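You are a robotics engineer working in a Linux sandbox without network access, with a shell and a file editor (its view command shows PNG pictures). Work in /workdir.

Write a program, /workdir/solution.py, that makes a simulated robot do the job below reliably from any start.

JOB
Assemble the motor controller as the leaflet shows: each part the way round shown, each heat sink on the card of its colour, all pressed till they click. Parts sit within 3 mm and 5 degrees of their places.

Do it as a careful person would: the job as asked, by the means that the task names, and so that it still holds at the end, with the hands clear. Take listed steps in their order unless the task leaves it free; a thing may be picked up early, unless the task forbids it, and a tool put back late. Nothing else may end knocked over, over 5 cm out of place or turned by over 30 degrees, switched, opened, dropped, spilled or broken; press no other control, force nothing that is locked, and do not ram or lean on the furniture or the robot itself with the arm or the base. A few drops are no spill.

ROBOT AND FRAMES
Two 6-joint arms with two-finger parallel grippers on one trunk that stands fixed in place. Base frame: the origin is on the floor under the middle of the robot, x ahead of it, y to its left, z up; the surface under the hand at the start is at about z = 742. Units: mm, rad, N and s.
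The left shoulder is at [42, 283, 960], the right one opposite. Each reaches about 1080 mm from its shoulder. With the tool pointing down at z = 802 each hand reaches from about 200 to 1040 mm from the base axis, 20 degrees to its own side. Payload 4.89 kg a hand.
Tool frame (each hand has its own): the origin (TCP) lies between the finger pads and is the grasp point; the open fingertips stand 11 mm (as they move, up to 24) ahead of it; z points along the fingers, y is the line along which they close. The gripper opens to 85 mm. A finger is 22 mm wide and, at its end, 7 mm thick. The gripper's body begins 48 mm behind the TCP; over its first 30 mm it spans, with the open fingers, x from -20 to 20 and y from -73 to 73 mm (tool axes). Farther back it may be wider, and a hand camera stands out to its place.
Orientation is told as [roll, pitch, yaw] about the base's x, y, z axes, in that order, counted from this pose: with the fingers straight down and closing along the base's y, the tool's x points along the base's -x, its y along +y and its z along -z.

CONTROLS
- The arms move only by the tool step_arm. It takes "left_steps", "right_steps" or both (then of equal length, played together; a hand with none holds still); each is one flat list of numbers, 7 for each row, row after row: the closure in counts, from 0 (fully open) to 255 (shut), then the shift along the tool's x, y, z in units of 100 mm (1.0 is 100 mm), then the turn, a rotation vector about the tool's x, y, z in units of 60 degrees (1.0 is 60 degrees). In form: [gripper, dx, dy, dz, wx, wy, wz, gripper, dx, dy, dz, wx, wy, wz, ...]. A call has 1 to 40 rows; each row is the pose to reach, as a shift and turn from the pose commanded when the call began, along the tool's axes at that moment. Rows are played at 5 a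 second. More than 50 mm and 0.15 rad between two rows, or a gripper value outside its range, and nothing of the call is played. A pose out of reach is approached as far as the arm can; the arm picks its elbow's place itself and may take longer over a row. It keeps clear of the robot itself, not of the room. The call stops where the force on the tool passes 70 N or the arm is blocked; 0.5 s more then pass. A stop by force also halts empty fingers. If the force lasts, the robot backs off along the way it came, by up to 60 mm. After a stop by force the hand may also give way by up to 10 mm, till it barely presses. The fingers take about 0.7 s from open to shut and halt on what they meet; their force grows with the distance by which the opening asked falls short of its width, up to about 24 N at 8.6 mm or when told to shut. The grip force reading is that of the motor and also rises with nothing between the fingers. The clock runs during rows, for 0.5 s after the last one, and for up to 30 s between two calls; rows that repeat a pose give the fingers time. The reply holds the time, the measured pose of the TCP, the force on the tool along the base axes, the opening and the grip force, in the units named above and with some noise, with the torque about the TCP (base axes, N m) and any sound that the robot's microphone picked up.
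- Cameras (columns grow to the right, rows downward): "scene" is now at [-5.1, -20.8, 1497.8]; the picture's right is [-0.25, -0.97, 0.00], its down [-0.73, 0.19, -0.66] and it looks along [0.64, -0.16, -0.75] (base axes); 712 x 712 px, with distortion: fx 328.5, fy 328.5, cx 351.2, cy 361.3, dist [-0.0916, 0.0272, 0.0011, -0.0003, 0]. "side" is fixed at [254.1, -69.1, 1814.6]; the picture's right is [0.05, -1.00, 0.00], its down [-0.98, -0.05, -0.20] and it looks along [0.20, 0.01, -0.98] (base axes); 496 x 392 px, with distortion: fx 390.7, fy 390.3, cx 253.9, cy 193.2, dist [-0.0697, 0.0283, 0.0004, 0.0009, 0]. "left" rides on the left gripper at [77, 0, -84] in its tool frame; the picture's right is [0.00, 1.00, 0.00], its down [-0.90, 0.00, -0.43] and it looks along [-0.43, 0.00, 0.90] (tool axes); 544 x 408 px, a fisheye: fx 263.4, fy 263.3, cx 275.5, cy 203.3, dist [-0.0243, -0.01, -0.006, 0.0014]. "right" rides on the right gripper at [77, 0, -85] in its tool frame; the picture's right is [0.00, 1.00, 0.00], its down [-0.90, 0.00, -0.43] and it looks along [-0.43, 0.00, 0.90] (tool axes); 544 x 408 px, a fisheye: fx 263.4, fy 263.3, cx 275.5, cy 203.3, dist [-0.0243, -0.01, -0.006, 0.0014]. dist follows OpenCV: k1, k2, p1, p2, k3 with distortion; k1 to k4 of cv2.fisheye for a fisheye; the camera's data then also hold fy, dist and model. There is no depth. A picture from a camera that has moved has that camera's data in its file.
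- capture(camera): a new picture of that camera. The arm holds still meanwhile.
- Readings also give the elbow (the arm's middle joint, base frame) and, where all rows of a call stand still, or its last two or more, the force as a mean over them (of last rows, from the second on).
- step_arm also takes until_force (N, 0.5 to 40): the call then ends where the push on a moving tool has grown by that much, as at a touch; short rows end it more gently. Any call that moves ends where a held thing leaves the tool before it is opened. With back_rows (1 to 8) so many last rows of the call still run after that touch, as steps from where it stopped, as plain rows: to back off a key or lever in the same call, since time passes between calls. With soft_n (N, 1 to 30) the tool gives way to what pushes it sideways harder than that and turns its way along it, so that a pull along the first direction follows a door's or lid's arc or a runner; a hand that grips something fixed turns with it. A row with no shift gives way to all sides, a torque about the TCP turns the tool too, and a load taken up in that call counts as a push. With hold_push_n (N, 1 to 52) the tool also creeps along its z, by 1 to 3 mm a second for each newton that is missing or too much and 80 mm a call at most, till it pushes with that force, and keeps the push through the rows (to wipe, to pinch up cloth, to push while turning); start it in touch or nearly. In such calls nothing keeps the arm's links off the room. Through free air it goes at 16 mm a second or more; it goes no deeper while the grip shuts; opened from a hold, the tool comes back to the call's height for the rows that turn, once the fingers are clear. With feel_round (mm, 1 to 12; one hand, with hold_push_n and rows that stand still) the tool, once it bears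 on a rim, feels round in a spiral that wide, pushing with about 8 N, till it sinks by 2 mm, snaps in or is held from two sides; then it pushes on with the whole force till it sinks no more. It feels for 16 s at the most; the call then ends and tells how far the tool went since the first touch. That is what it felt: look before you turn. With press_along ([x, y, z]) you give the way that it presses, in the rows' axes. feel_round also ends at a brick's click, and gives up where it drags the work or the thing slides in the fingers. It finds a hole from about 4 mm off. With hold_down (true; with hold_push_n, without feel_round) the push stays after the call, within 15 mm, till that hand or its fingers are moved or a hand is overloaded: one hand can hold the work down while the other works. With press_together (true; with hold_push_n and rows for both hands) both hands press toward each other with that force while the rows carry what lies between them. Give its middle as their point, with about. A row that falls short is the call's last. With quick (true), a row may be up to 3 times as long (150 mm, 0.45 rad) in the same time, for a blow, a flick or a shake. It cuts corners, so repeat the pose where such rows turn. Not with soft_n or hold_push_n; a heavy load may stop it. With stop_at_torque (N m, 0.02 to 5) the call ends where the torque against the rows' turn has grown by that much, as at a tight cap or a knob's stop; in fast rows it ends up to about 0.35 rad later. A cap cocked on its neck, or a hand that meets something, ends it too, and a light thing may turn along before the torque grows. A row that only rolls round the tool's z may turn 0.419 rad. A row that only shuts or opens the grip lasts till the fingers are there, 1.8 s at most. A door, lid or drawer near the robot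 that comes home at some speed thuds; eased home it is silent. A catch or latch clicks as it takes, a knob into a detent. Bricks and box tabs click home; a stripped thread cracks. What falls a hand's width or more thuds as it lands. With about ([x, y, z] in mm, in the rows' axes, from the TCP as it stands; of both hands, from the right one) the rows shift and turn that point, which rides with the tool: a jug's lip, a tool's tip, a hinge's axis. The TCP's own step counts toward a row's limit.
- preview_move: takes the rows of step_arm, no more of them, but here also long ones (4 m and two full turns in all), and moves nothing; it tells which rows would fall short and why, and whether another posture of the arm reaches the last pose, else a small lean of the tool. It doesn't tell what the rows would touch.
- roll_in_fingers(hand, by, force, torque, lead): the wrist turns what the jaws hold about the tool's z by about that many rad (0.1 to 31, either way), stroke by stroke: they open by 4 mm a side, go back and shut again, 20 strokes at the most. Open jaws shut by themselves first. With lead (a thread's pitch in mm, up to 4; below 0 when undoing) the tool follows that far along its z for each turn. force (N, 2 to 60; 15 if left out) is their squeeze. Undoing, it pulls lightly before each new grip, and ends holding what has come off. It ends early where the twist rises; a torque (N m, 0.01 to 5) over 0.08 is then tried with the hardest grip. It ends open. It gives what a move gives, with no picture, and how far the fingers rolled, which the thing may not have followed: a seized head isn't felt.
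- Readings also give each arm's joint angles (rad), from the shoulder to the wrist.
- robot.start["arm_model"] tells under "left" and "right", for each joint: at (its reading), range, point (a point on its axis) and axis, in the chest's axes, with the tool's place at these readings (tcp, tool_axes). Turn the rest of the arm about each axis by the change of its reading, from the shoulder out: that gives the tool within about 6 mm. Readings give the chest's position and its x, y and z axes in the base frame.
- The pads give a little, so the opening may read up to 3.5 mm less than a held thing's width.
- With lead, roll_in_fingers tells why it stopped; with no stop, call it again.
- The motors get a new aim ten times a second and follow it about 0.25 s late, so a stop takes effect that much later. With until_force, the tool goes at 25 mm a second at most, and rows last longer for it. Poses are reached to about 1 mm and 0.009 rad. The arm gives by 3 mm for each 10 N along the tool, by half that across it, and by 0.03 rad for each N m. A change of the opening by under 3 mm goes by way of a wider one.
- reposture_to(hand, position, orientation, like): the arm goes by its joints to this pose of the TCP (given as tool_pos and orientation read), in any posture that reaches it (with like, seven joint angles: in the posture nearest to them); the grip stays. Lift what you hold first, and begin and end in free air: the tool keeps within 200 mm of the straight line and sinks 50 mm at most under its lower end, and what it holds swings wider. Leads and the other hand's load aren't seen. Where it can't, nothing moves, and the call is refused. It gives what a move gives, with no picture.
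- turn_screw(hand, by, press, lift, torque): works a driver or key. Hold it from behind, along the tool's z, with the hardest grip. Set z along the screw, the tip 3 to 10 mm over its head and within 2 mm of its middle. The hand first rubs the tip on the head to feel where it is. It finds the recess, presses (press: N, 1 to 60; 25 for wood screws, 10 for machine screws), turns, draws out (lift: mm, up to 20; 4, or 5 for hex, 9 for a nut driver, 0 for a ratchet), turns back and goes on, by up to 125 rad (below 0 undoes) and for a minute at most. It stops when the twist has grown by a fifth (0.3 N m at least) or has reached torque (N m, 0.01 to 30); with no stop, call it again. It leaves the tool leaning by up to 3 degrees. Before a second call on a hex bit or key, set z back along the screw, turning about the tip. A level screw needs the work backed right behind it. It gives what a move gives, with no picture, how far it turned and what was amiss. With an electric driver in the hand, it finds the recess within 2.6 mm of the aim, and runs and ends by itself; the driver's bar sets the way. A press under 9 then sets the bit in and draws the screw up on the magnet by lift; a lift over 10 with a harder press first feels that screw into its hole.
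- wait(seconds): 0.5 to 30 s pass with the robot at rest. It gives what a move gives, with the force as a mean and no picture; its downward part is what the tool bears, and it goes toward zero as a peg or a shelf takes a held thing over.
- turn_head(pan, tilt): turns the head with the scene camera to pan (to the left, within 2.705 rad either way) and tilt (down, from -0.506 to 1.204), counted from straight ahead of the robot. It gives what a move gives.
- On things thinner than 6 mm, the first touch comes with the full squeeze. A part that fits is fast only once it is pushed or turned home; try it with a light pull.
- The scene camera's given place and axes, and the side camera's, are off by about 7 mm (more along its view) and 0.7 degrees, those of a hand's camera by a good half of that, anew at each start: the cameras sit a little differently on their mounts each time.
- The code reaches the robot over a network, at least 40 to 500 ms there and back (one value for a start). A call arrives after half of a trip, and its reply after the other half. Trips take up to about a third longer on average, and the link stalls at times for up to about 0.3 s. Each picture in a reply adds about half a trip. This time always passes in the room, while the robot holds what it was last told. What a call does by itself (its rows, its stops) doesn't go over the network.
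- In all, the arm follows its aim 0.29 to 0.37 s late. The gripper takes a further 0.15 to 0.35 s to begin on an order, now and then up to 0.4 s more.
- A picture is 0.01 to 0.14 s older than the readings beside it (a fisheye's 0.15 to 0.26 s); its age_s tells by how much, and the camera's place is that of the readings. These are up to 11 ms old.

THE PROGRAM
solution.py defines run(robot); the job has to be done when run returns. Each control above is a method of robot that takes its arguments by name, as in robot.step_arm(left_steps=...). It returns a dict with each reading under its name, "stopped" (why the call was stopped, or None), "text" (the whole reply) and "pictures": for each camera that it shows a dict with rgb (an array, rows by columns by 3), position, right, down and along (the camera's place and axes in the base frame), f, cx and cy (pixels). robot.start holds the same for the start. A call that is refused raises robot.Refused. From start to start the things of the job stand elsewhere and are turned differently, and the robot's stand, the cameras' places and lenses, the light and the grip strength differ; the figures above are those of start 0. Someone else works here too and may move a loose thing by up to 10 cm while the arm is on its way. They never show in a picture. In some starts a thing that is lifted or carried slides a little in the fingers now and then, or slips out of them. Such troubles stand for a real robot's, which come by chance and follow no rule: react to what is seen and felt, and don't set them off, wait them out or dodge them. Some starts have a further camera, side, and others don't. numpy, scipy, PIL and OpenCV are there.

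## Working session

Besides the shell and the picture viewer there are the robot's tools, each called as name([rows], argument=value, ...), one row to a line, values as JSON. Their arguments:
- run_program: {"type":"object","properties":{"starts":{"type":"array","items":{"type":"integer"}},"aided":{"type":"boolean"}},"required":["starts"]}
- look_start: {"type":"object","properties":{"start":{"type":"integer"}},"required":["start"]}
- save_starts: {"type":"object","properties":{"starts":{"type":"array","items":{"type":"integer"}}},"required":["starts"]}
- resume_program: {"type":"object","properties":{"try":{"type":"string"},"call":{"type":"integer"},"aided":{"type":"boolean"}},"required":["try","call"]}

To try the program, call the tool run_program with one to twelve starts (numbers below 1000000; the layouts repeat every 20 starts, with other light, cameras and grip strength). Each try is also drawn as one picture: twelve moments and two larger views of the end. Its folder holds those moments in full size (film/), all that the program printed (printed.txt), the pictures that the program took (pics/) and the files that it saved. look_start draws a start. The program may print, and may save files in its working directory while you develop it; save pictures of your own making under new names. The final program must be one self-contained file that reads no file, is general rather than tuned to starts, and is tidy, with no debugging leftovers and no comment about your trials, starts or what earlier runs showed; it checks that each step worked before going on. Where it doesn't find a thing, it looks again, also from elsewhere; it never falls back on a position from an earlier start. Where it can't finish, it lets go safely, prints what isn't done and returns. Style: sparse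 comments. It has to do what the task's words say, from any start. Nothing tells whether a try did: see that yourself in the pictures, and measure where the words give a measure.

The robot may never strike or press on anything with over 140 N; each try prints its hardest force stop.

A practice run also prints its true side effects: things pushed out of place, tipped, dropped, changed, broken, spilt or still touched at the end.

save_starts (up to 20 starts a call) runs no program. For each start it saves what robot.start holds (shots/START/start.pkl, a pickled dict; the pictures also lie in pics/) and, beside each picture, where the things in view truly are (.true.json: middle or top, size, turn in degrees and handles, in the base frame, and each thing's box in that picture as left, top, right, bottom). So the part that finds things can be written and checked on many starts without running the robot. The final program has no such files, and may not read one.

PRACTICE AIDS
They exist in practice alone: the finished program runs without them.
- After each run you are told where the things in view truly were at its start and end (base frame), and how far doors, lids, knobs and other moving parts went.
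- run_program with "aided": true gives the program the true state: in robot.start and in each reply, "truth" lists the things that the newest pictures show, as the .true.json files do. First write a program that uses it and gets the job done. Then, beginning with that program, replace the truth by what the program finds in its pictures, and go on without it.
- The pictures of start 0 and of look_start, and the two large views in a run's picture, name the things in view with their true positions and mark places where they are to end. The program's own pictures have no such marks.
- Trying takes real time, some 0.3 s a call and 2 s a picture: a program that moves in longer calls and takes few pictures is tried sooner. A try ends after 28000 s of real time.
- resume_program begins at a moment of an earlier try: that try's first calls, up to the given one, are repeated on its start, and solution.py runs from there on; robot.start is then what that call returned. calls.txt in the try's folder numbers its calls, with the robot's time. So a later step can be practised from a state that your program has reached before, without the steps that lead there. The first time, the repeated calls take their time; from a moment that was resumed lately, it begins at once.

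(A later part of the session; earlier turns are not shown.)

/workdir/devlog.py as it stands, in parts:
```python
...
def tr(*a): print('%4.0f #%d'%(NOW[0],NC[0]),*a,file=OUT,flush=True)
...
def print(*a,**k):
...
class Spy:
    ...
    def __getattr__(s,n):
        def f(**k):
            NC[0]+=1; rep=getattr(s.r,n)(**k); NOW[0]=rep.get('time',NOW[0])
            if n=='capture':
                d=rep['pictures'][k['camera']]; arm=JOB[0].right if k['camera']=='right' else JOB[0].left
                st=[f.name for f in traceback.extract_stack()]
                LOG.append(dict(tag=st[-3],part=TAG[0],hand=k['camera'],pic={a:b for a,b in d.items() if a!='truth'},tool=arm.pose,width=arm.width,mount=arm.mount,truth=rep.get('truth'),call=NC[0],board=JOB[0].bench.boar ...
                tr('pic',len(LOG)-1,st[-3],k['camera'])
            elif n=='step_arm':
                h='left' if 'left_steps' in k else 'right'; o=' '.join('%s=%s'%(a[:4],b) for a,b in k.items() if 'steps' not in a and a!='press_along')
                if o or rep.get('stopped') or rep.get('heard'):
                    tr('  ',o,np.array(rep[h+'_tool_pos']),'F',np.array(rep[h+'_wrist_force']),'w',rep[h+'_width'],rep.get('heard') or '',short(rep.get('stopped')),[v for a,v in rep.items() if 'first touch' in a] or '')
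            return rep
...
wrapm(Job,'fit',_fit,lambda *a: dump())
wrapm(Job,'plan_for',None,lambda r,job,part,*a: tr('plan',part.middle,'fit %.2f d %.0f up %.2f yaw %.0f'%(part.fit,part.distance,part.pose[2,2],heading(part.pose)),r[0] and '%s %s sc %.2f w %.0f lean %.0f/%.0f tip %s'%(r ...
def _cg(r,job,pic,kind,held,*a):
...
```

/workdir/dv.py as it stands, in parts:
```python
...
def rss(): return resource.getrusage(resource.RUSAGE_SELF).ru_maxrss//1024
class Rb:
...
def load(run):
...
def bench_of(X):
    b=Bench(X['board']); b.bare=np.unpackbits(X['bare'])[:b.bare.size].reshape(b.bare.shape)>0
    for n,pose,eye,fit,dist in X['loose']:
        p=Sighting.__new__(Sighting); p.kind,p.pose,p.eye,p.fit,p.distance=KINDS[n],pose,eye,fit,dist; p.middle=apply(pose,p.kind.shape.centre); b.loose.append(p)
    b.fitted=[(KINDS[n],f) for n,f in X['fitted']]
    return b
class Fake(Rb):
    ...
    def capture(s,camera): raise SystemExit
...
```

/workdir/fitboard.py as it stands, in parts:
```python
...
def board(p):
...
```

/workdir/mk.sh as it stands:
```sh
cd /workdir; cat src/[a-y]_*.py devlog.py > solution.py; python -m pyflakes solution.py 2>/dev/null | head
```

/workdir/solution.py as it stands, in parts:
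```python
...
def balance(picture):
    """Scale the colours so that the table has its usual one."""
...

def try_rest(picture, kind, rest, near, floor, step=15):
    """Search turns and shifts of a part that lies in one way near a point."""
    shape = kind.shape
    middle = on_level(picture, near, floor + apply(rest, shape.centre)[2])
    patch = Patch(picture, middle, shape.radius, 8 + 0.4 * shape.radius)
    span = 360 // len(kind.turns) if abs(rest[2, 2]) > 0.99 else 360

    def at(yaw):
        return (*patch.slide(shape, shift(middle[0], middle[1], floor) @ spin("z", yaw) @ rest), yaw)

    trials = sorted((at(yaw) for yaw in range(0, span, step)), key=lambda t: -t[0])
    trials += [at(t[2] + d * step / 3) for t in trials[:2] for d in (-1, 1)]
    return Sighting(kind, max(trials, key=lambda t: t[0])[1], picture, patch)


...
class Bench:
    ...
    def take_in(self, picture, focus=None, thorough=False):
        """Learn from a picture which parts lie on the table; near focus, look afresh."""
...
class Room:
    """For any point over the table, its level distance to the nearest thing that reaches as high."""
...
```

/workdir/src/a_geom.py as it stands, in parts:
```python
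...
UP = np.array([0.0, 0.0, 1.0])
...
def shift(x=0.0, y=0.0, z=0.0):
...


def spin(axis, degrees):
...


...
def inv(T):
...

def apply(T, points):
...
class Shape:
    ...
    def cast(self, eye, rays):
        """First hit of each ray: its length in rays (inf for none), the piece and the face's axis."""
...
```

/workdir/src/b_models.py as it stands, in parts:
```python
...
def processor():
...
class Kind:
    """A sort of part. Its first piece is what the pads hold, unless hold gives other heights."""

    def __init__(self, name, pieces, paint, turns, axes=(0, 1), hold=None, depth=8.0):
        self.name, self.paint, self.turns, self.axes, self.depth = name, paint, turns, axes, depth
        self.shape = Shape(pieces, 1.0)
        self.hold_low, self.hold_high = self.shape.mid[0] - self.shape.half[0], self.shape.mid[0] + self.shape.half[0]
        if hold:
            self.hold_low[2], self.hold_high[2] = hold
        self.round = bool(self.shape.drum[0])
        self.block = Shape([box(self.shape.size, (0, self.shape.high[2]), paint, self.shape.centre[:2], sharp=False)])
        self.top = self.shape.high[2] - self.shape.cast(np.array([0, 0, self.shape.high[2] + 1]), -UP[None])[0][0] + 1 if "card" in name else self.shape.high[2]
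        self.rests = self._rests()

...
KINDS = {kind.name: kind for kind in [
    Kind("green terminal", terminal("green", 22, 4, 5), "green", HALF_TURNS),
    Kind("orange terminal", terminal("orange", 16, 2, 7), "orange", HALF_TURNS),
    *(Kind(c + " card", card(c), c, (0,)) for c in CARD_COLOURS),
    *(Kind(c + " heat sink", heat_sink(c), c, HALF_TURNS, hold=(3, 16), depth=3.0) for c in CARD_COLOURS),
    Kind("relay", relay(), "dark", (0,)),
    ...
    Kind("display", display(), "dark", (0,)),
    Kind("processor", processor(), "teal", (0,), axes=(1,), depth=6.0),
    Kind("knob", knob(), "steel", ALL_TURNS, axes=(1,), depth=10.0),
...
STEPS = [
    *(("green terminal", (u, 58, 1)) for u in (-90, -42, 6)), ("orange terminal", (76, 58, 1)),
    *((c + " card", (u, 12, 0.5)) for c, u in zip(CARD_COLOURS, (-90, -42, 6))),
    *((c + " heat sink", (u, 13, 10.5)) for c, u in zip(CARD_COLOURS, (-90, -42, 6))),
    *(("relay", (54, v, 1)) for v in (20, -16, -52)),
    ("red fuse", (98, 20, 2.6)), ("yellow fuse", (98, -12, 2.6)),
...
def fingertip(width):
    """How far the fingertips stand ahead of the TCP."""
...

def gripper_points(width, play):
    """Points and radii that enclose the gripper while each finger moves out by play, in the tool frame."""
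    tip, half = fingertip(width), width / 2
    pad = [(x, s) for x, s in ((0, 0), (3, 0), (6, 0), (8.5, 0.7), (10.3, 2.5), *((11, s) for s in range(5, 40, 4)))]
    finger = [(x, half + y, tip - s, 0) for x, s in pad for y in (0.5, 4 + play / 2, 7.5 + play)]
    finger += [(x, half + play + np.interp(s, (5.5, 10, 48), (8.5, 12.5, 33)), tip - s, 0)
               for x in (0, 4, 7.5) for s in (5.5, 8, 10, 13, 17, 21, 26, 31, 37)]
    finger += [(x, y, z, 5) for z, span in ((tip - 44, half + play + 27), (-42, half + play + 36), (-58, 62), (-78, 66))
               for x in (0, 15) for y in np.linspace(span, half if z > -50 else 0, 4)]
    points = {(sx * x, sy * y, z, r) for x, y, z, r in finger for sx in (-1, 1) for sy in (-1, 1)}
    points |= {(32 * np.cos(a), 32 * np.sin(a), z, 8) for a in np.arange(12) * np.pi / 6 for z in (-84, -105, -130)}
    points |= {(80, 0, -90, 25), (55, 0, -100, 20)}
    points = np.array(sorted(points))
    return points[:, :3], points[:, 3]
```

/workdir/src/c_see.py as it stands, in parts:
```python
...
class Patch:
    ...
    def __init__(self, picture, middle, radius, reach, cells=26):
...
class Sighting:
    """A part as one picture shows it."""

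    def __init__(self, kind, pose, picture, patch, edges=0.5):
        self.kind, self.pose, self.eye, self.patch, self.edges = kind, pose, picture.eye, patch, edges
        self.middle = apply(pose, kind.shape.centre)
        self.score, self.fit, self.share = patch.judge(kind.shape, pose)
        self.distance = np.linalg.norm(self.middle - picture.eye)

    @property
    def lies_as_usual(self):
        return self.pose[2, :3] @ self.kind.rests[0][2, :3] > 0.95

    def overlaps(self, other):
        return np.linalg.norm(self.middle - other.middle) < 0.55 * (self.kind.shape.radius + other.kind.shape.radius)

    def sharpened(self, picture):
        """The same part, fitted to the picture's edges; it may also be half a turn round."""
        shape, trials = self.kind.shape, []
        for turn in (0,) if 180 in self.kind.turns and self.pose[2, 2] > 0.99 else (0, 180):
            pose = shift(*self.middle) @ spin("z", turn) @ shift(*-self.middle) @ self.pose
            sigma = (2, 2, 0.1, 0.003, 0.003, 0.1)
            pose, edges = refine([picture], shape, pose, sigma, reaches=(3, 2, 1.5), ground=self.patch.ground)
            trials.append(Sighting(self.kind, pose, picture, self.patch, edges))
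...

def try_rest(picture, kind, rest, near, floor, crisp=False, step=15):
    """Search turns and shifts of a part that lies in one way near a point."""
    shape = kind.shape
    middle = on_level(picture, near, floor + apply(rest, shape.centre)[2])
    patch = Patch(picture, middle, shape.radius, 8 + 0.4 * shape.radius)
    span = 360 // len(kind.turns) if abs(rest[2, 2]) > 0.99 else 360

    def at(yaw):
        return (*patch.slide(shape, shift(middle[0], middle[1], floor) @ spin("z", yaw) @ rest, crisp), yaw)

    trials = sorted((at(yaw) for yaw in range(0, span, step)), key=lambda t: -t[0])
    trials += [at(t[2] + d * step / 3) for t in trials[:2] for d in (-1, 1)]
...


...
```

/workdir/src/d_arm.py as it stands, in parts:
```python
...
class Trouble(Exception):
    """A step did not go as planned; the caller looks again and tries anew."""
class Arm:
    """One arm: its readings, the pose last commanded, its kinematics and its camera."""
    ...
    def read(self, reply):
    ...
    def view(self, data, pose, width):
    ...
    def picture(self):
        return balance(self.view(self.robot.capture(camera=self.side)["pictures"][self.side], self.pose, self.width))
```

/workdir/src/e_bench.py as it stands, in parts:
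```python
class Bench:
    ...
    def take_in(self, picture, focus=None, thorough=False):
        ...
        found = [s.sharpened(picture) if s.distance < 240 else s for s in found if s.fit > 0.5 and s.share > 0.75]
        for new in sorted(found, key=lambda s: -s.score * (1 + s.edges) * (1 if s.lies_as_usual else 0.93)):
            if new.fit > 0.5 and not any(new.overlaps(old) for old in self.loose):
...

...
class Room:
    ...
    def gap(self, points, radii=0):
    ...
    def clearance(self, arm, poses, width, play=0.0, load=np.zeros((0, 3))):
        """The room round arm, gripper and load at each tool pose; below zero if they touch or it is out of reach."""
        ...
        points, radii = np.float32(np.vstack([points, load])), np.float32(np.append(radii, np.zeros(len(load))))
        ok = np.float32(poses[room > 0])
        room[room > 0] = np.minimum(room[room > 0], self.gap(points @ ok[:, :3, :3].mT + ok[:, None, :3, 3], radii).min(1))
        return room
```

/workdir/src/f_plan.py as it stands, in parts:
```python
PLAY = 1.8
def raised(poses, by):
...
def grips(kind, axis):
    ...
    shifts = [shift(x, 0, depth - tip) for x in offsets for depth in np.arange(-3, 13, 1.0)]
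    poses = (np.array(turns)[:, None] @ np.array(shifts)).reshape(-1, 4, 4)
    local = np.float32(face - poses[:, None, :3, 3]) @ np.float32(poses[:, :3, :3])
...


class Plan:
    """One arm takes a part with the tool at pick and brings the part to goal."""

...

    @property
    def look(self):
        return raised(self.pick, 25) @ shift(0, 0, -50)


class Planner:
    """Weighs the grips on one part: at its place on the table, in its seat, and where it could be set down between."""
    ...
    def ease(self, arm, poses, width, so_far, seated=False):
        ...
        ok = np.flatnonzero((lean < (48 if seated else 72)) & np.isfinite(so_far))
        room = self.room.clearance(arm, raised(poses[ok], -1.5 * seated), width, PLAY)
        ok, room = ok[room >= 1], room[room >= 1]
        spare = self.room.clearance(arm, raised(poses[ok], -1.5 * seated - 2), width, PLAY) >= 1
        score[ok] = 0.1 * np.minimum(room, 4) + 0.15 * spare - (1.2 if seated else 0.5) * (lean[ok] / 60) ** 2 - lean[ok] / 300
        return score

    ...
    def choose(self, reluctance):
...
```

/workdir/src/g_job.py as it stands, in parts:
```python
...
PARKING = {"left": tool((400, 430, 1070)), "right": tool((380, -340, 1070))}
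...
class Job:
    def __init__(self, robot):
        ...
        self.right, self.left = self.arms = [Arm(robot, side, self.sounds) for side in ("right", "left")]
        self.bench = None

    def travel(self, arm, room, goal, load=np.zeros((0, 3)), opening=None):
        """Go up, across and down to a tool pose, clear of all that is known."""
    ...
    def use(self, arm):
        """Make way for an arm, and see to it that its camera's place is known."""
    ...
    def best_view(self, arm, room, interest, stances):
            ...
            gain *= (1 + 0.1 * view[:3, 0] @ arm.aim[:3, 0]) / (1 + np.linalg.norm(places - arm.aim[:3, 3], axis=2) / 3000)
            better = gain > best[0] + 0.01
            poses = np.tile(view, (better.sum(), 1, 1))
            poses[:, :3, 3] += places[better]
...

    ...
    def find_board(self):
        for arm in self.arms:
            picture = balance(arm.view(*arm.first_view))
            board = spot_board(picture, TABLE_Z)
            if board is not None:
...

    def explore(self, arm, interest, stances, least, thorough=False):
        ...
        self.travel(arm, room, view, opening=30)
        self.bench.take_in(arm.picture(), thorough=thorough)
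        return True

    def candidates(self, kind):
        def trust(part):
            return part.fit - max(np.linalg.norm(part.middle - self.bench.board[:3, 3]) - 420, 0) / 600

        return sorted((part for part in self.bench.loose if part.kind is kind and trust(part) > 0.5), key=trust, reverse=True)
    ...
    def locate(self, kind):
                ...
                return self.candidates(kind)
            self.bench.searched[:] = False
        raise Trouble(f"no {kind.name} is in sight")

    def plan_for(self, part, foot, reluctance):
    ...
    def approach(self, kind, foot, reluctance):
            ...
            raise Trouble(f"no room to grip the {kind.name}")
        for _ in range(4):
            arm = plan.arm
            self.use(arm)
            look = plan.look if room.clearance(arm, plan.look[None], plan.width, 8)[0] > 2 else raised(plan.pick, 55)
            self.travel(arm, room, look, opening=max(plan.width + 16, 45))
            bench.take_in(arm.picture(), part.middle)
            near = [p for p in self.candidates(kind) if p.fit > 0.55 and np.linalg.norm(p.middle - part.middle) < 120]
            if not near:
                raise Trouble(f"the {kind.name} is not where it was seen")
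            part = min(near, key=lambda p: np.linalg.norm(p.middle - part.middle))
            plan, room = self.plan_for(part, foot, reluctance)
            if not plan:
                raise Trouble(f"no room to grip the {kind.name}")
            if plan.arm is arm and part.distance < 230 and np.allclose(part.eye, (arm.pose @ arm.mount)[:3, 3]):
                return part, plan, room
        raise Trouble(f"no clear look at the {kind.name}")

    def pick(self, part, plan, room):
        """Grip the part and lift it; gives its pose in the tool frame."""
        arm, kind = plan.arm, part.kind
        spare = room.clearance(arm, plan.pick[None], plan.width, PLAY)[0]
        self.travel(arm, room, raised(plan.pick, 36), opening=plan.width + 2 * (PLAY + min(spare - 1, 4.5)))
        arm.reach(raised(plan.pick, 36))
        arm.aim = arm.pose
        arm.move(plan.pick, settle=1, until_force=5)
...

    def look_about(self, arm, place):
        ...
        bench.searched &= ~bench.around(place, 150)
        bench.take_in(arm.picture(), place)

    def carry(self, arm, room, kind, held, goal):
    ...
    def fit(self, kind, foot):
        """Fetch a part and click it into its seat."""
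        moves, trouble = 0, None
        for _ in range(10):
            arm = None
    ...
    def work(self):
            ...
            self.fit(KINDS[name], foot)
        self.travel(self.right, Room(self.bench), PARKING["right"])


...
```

```bash
cd /workdir && python - <<'EOF'
def sub(f,a,b,n=1):
    s=open(f).read(); assert a in s,(f,a); open(f,'w').write(s.replace(a,b,n))
f='src/c_see.py'
sub(f,'def try_rest(picture, kind, rest, near, floor, crisp=False, step=15):','def try_rest(picture, kind, rest, near, floor, step=15):')
sub(f,'''    span = 360 // len(kind.turns) if abs(rest[2, 2]) > 0.99 else 360
''','''    span = 360 // len(kind.turns) if abs(rest[2, 2]) > 0.99 else 360
    crisp = kind.paint == "dark" and np.linalg.norm(middle - picture.eye) < 260
''')
sub(f,'''    def overlaps(self, other):''','''    @property
    def certain(self):
        """Whether it was seen well enough to be gripped; round things of the same colour fail by their edges."""
        plain = self.kind.paint in ("dark", "steel", "orange", "yellow")
        return self.distance < 235 and self.fit > 0.6 and self.edges > (0.45 if plain else 0.25)

    def overlaps(self, other):''')
f='src/e_bench.py'
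sub(f,'-s.score * (1 + s.edges)','-s.score * (0.5 + s.edges)')
sub(f,'''        ok = np.float32(poses[room > 0])
        room[room > 0] = np.minimum(room[room > 0], self.gap(points @ ok[:, :3, :3].mT + ok[:, None, :3, 3], radii).min(1))
        return room
''','''        for some in (np.s_[::16], np.s_[:]):
            for ok in np.array_split(np.flatnonzero(room > 0), 1 + len(poses) // 1000):
                turn, place = np.float32(poses[ok, :3, :3]), np.float32(poses[ok, None, :3, 3])
                room[ok] = np.minimum(room[ok], self.gap(points[some] @ turn.mT + place, radii[some]).min(1))
        return room
''')
f='src/b_models.py'
sub(f,'''def gripper_points(width, play):''','''@functools.lru_cache(16)
def gripper_points(width, play):''')
sub(f,'''    def __init__(self, name, pieces, paint, turns, axes=(0, 1), hold=None, depth=8.0):
        self.name, self.paint, self.turns, self.axes, self.depth = name, paint, turns, axes, depth
''','''    def __init__(self, name, pieces, paint, turns, axes=(0, 1), hold=None, depth=8.0):
        self.name, self.paint, self.turns, self.axes, self.depth = name, paint, turns, axes, depth
''')
sub(f,'''        self.top = self.shape.high[2] - self.shape.cast(np.array([0, 0, self.shape.high[2] + 1]), -UP[None])[0][0] + 1 if "card" in name else self.shape.high[2]
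''','''        self.top = (self.shape.mid + self.shape.half)[(np.abs(self.shape.mid) < self.shape.half + 6)[:, :2].all(1), 2].max()
''')
sub(f,'''Kind("processor", processor(), "teal", (0,), axes=(1,), depth=6.0)''','''Kind("processor", processor(), "teal", (0,), axes=(1, 0), depth=6.0)''')
f='src/f_plan.py'
s=open(f).read()
a=s.index('    poses = (np.array(turns)[:, None]'); b=s.index('class Plan:')
s=s[:a]+'''    poses = np.array(turns)[:, None] @ np.array(shifts)
    cover, merit = np.zeros((2, *poses.shape[:2]))
    for i, some in enumerate(poses):
        local = (face - some[:, None, :3, 3]) @ some[:, :3, :3]
        beyond = np.stack([np.abs(local[..., 0]) - 6, local[..., 2] - tip + 5])
        inside = 5 - np.linalg.norm(beyond.clip(0), axis=0) - beyond.max(0).clip(None, 0)
        touch = np.clip(inside / 1.5 if fine else (inside - 1.2) / 3.3, 0, 1)
        cover[i] = touch.mean(1)
        merit[i] = -np.abs(touch @ face[:, 0]) / (touch.sum(1) + 1e-6) / 12
        merit[i] -= 0.01 * np.abs(local[..., 0].mean(1)) + 0.005 * (tip - local[..., 2].mean(1))
    merit += np.sqrt(cover / cover.max())
    keep = merit > (0.2 if fine else 0.4)
    return width, shift(*middle) @ spin("z", 90 * (1 - axis)) @ poses[keep], merit[keep] - 0.6 * (width > 44.5)


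'''+s[b:]
s=s.replace('''        room = self.room.clearance(arm, raised(poses[ok], -1.5 * seated), width, PLAY)
        ok, room = ok[room >= 1], room[room >= 1]
        spare = self.room.clearance(arm, raised(poses[ok], -1.5 * seated - 2), width, PLAY) >= 1
        score[ok] = 0.1 * np.minimum(room, 4) + 0.15 * spare - (1.2 if seated else 0.5) * (lean[ok] / 60) ** 2 - lean[ok] / 300
''','''        room = self.room.clearance(arm, raised(poses[ok], 0.5 * seated), width, PLAY)
        ok, room = ok[room >= 1], room[room >= 1]
        spare = self.room.clearance(arm, raised(poses[ok], -2), width, PLAY) >= 1
        score[ok] = 0.1 * np.minimum(room, 4) + 0.2 * spare - (1.2 if seated else 0.5) * (lean[ok] / 60) ** 2 - lean[ok] / 300
''')
open(f,'w').write(s)
EOF
cat t7.py; cat > t12.py <<'EOF'
from dv import *
def lean(T): return np.degrees(np.arccos(np.clip(-T[2,2],-1,1)))
def show(part,r): return r and '%s %s sc %.2f w %.0f lean %.0f/%.0f tip %s'%(r.arm.side,'direct' if r.direct else 'table %s'%r.goal[:2,3],r.score,r.width,lean(r.pick),lean(r.goal@inv(part.pose)@r.pick),apply(inv(part.pose)@r.pick,[0,0,fingertip(r.width)]))
if __name__=='__main__':
  LOG,X=load('012_start1'); del LOG
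  b=bench_of(X); R=Rb(1); arms=[Arm(R,s,[]) for s in ('right','left')]; arms[0].calibrated=True; arms[1].parked=True
  part=[p for p in b.loose if p.kind.name=='processor'][0]
  b.fitted=[(KINDS[n],f) for n,f in STEPS[:16]]
  t=time.time(); print(show(part,Planner(b,part,STEPS[16][1],arms).choose(.4)),time.time()-t,rss())
  for i,(n,f) in enumerate(STEPS):
    b.fitted=[(KINDS[n],f) for n,f in STEPS[:i]]; k=KINDS[n]
    part.kind=k; part.pose=shift(480,-40,b.table)@spin('z',30)@k.rests[0]; part.middle=apply(part.pose,k.shape.centre); part.eye=part.middle+200*UP
    t=time.time(); print(n,k.top,show(part,Planner(b,part,f,arms).choose(.4)),'%.1f'%(time.time()-t),rss())
EOF
python t12.py
```

```text
from dv import *
cal=pickle.load(open('cal.pkl','rb'))
class Rb:
    def __init__(s,n): s.start=pickle.load(open(f'shots/{n}/start.pkl','rb'))
s=int(sys.argv[1]); LOG,truth=pickle.load(open(f'runs/010_start{s}/log.pkl','rb')); B=cal[s][0]
rb=Rb(s); R=Arm(rb,'right',[]); L=Arm(rb,'left',[]); R.calibrated=True; L.parked=True
b=Bench(B); t=time.time()
for d in LOG:
    if d['hand']=='right' and d['tag']!='close': b.take_in(frompkl(d,cal[s][1]))
print('survey',time.time()-t)
for p in b.loose: print(p.kind.name,p.middle,round(p.fit,2),round(p.distance),end='; ')
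t=time.time(); H=b.heights(None); print(time.time()-t); r=Room(b); print(time.time()-t,len(r.levels))
save('v/a.png',cv2.applyColorMap(np.uint8(np.clip(np.sqrt(H)*13,0,255)),cv2.COLORMAP_TURBO)[::-1,::-1,::-1])
for n,foot in STEPS:
    c=[p for p in b.loose if p.kind.name==n]
    if c:
        p=max(c,key=lambda p:p.fit); t=time.time(); P=Planner(b,p,foot,[R,L]); pl=P.choose(0.5)
        if pl is None: print(n,'NONE',p.middle)
        else:
            h=inv(p.pose)@pl.pick; g=pl.goal@h
            print(n,pl.arm.side,pl.direct,'score %.2f w %.0f lean %.0f/%.0f'%(pl.score,pl.width,np.degrees(np.arccos(-pl.pick[2,2])),np.degrees(np.arccos(-g[2,2]-1e-9*np.sign(-g[2,2])))),'tip',apply(h,[0,0,fingertip(pl.width)]),'look room',P.room.clearance(pl.arm,pl.look[None],pl.width+12),'t %.1f'%(time.time()-t))
        b.take_away(p)
    b.fitted.append((KINDS[n],foot))
left table [495.84 -39.84] sc 2.38 w 45 lean 8/8 tip [-0.   -0.78  3.35] 2.4193029403686523 217
green terminal 21.1 right direct sc 1.92 w 22 lean 0/0 tip [ 0.   0.  11.5] 0.9 217
green terminal 21.1 right direct sc 1.92 w 22 lean 0/0 tip [ 0.   0.  11.5] 0.7 217
green terminal 21.1 right direct sc 1.92 w 22 lean 0/0 tip [ 0.   0.  11.5] 0.7 217
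orange terminal 21.1 right direct sc 1.92 w 16 lean 0/0 tip [ 0.   0.  11.5] 0.8 217
red card 13.100000000000001 right direct sc 1.88 w 34 lean 0/0 tip [0.  0.  3.3] 0.7 217
purple card 13.100000000000001 right direct sc 1.62 w 34 lean 0/0 tip [0.  0.  6.3] 0.6 217
blue card 13.100000000000001 right direct sc 1.62 w 34 lean 0/0 tip [0.  0.  6.3] 0.7 217
red heat sink 16.0 right direct sc 1.89 w 30 lean 0/0 tip [0.  0.  5.5] 0.7 217
purple heat sink 16.0 right direct sc 1.85 w 30 lean 0/0 tip [0.  0.  6.5] 0.7 217
blue heat sink 16.0 right direct sc 1.85 w 30 lean 0/0 tip [0.  0.  6.5] 0.8 217
relay 28.1 right direct sc 2.03 w 16 lean 0/0 tip [ 0.  0. 11.] 0.8 218
relay 28.1 right direct sc 2.01 w 22 lean 0/0 tip [ 0.  0. 11.] 1.0 222
relay 28.1 right direct sc 2.01 w 22 lean 0/0 tip [ 0.  0. 11.] 0.8 222
red fuse 19.0 right direct sc 0.40 w 18 lean 57/30 tip [-0.    5.7  10.57] 2.8 222
yellow fuse 19.0 right direct sc 0.40 w 18 lean 57/30 tip [-0.    5.7  10.57] 2.7 235
display 12.0 right direct sc 1.70 w 28 lean 0/0 tip [0.  0.  4.2] 0.6 247
processor 11.0 right direct sc 1.51 w 18 lean 0/0 tip [0.  0.  6.3] 0.7 249
knob 16.0 right direct sc 2.00 w 18 lean 0/0 tip [0. 0. 3.] 1.2 249
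knob 16.0 right direct sc 2.01 w 18 lean 0/0 tip [0. 0. 3.] 1.2 249
```

```bash
cd /workdir && python - <<'EOF'
def sub(f,a,b,n=1):
    s=open(f).read(); assert a in s,(f,a); open(f,'w').write(s.replace(a,b,n))
f='src/g_job.py'
sub(f,'''        self.bench = None
''','''        self.bench = None
        self.eyes, self.doubts = [], []
''')
sub(f,'''            better = gain > best[0] + 0.01
''','''            for eye in self.eyes:
                gain *= 1 - 0.6 * np.exp(-((places + picture.eye - eye) ** 2).sum(2) / 70 ** 2)
            better = gain > best[0] + 0.01
''')
sub(f,'''        self.bench.take_in(arm.picture(), thorough=thorough)
        return True
''','''        self.look(arm, thorough=thorough)
        return True

    def look(self, arm, focus=None, thorough=False):
        picture = arm.picture()
        self.eyes.append(picture.eye)
        self.bench.take_in(picture, focus, thorough)
''')
sub(f,'''            return part.fit - max(np.linalg.norm(part.middle - self.bench.board[:3, 3]) - 420, 0) / 600
''','''            doubts = sum(np.linalg.norm(part.middle - place) < 15 for place in self.doubts)
            return part.fit - max(np.linalg.norm(part.middle - self.bench.board[:3, 3]) - 420, 0) / 600 - 0.12 * doubts
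''')
sub(f,'''            self.bench.searched[:] = False
''','''            self.bench.searched[:], self.doubts = False, []
''')
s=open(f).read()
a=s.index('        for _ in range(4):\n            arm = plan.arm'); b=s.index('    def pick(')
s=s[:a]+'''        for _ in range(4):
            arm = plan.arm
            self.use(arm)
            views = [view for view in plan.looks if room.clearance(arm, view[None], plan.width, 8)[0] > 2
                     and all(np.linalg.norm((view @ arm.mount)[:3, 3] - eye) > 12 for eye in self.eyes)]
            if views:
                self.travel(arm, room, views[0], opening=max(plan.width + 16, 45))
                self.look(arm, part.middle)
            else:
                self.look_about(arm, part.middle)
            near = [p for p in self.candidates(kind) if np.linalg.norm(p.middle - part.middle) < 120]
            if not any(p.certain for p in near):
                self.doubts.append(part.middle)
            if not near:
                raise Trouble(f"the {kind.name} is not where it was seen")
            part = min(near, key=lambda p: np.linalg.norm(p.middle - part.middle))
            plan, room = self.plan_for(part, foot, reluctance)
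            if not plan:
                raise Trouble(f"no room to grip the {kind.name}")
            if plan.arm is arm and part.certain and np.array_equal(part.eye, self.eyes[-1]):
                return part, plan, room
        raise Trouble(f"no clear look at the {kind.name}")

'''+s[b:]
open(f,'w').write(s)
sub(f,'''        bench.take_in(arm.picture(), place)
''','''        self.look(arm, place)
''')
sub(f,'''        moves, trouble = 0, None
''','''        moves, trouble, self.eyes, self.doubts = 0, None, [], []
''')
sub(f,'''        self.travel(self.right, Room(self.bench), PARKING["right"])''','''        for arm in self.arms:
            if not arm.parked:
                self.travel(arm, Room(self.bench), PARKING[arm.side])''')
sub('src/f_plan.py','''    def look(self):
        return raised(self.pick, 25) @ shift(0, 0, -50)
''','''    def looks(self):
        """Tool poses near the pick from which the camera sees the part."""
        return raised(self.pick, 25) @ shift(0, 0, -50), raised(self.pick, 50) @ shift(0, 0, -10)
''')
sub('src/d_arm.py','''        return balance(self.view(self.robot.capture(camera=self.side)["pictures"][self.side], self.pose, self.width))''','''        reply = self.robot.capture(camera=self.side)
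        self.sounds.append(str(reply.get("heard", "")))
        return balance(self.view(reply["pictures"][self.side], self.pose, self.width))''')
sub('devlog.py',"tag=st[-3],","tag=tg,")
sub('devlog.py',"st=[f.name for f in traceback.extract_stack()]","st=[f.name for f in traceback.extract_stack()]; tg=st[-4] if st[-3]=='look' else st[-3]")
sub('devlog.py',"tr('pic',len(LOG)-1,st[-3],k['camera'])","tr('pic',len(LOG)-1,tg,k['camera'],rep.get('heard') or '',[a for a in rep if len(LOG)==1] or '')")
sub('devlog.py',"'fit %.2f d %.0f up %.2f yaw %.0f'%(part.fit,","'fit %.2f e %.2f d %.0f up %.2f yaw %.0f'%(part.fit,part.edges,")
EOF
sed -i 's/p.kind,p.pose,p.eye,p.fit,p.distance=KINDS\[n\],pose,eye,fit,dist;/p.kind,p.pose,p.eye,p.fit,p.distance,p.edges=KINDS[n],pose,eye,fit,dist,.5;/' dv.py; sh mk.sh; python -c "import ast;ast.parse(open('solution.py').read())"; free -m
```

```text
               total        used        free      shared  buff/cache   available
Mem:            3984         361        3408          13         434        3622
Swap:              0           0           0
```

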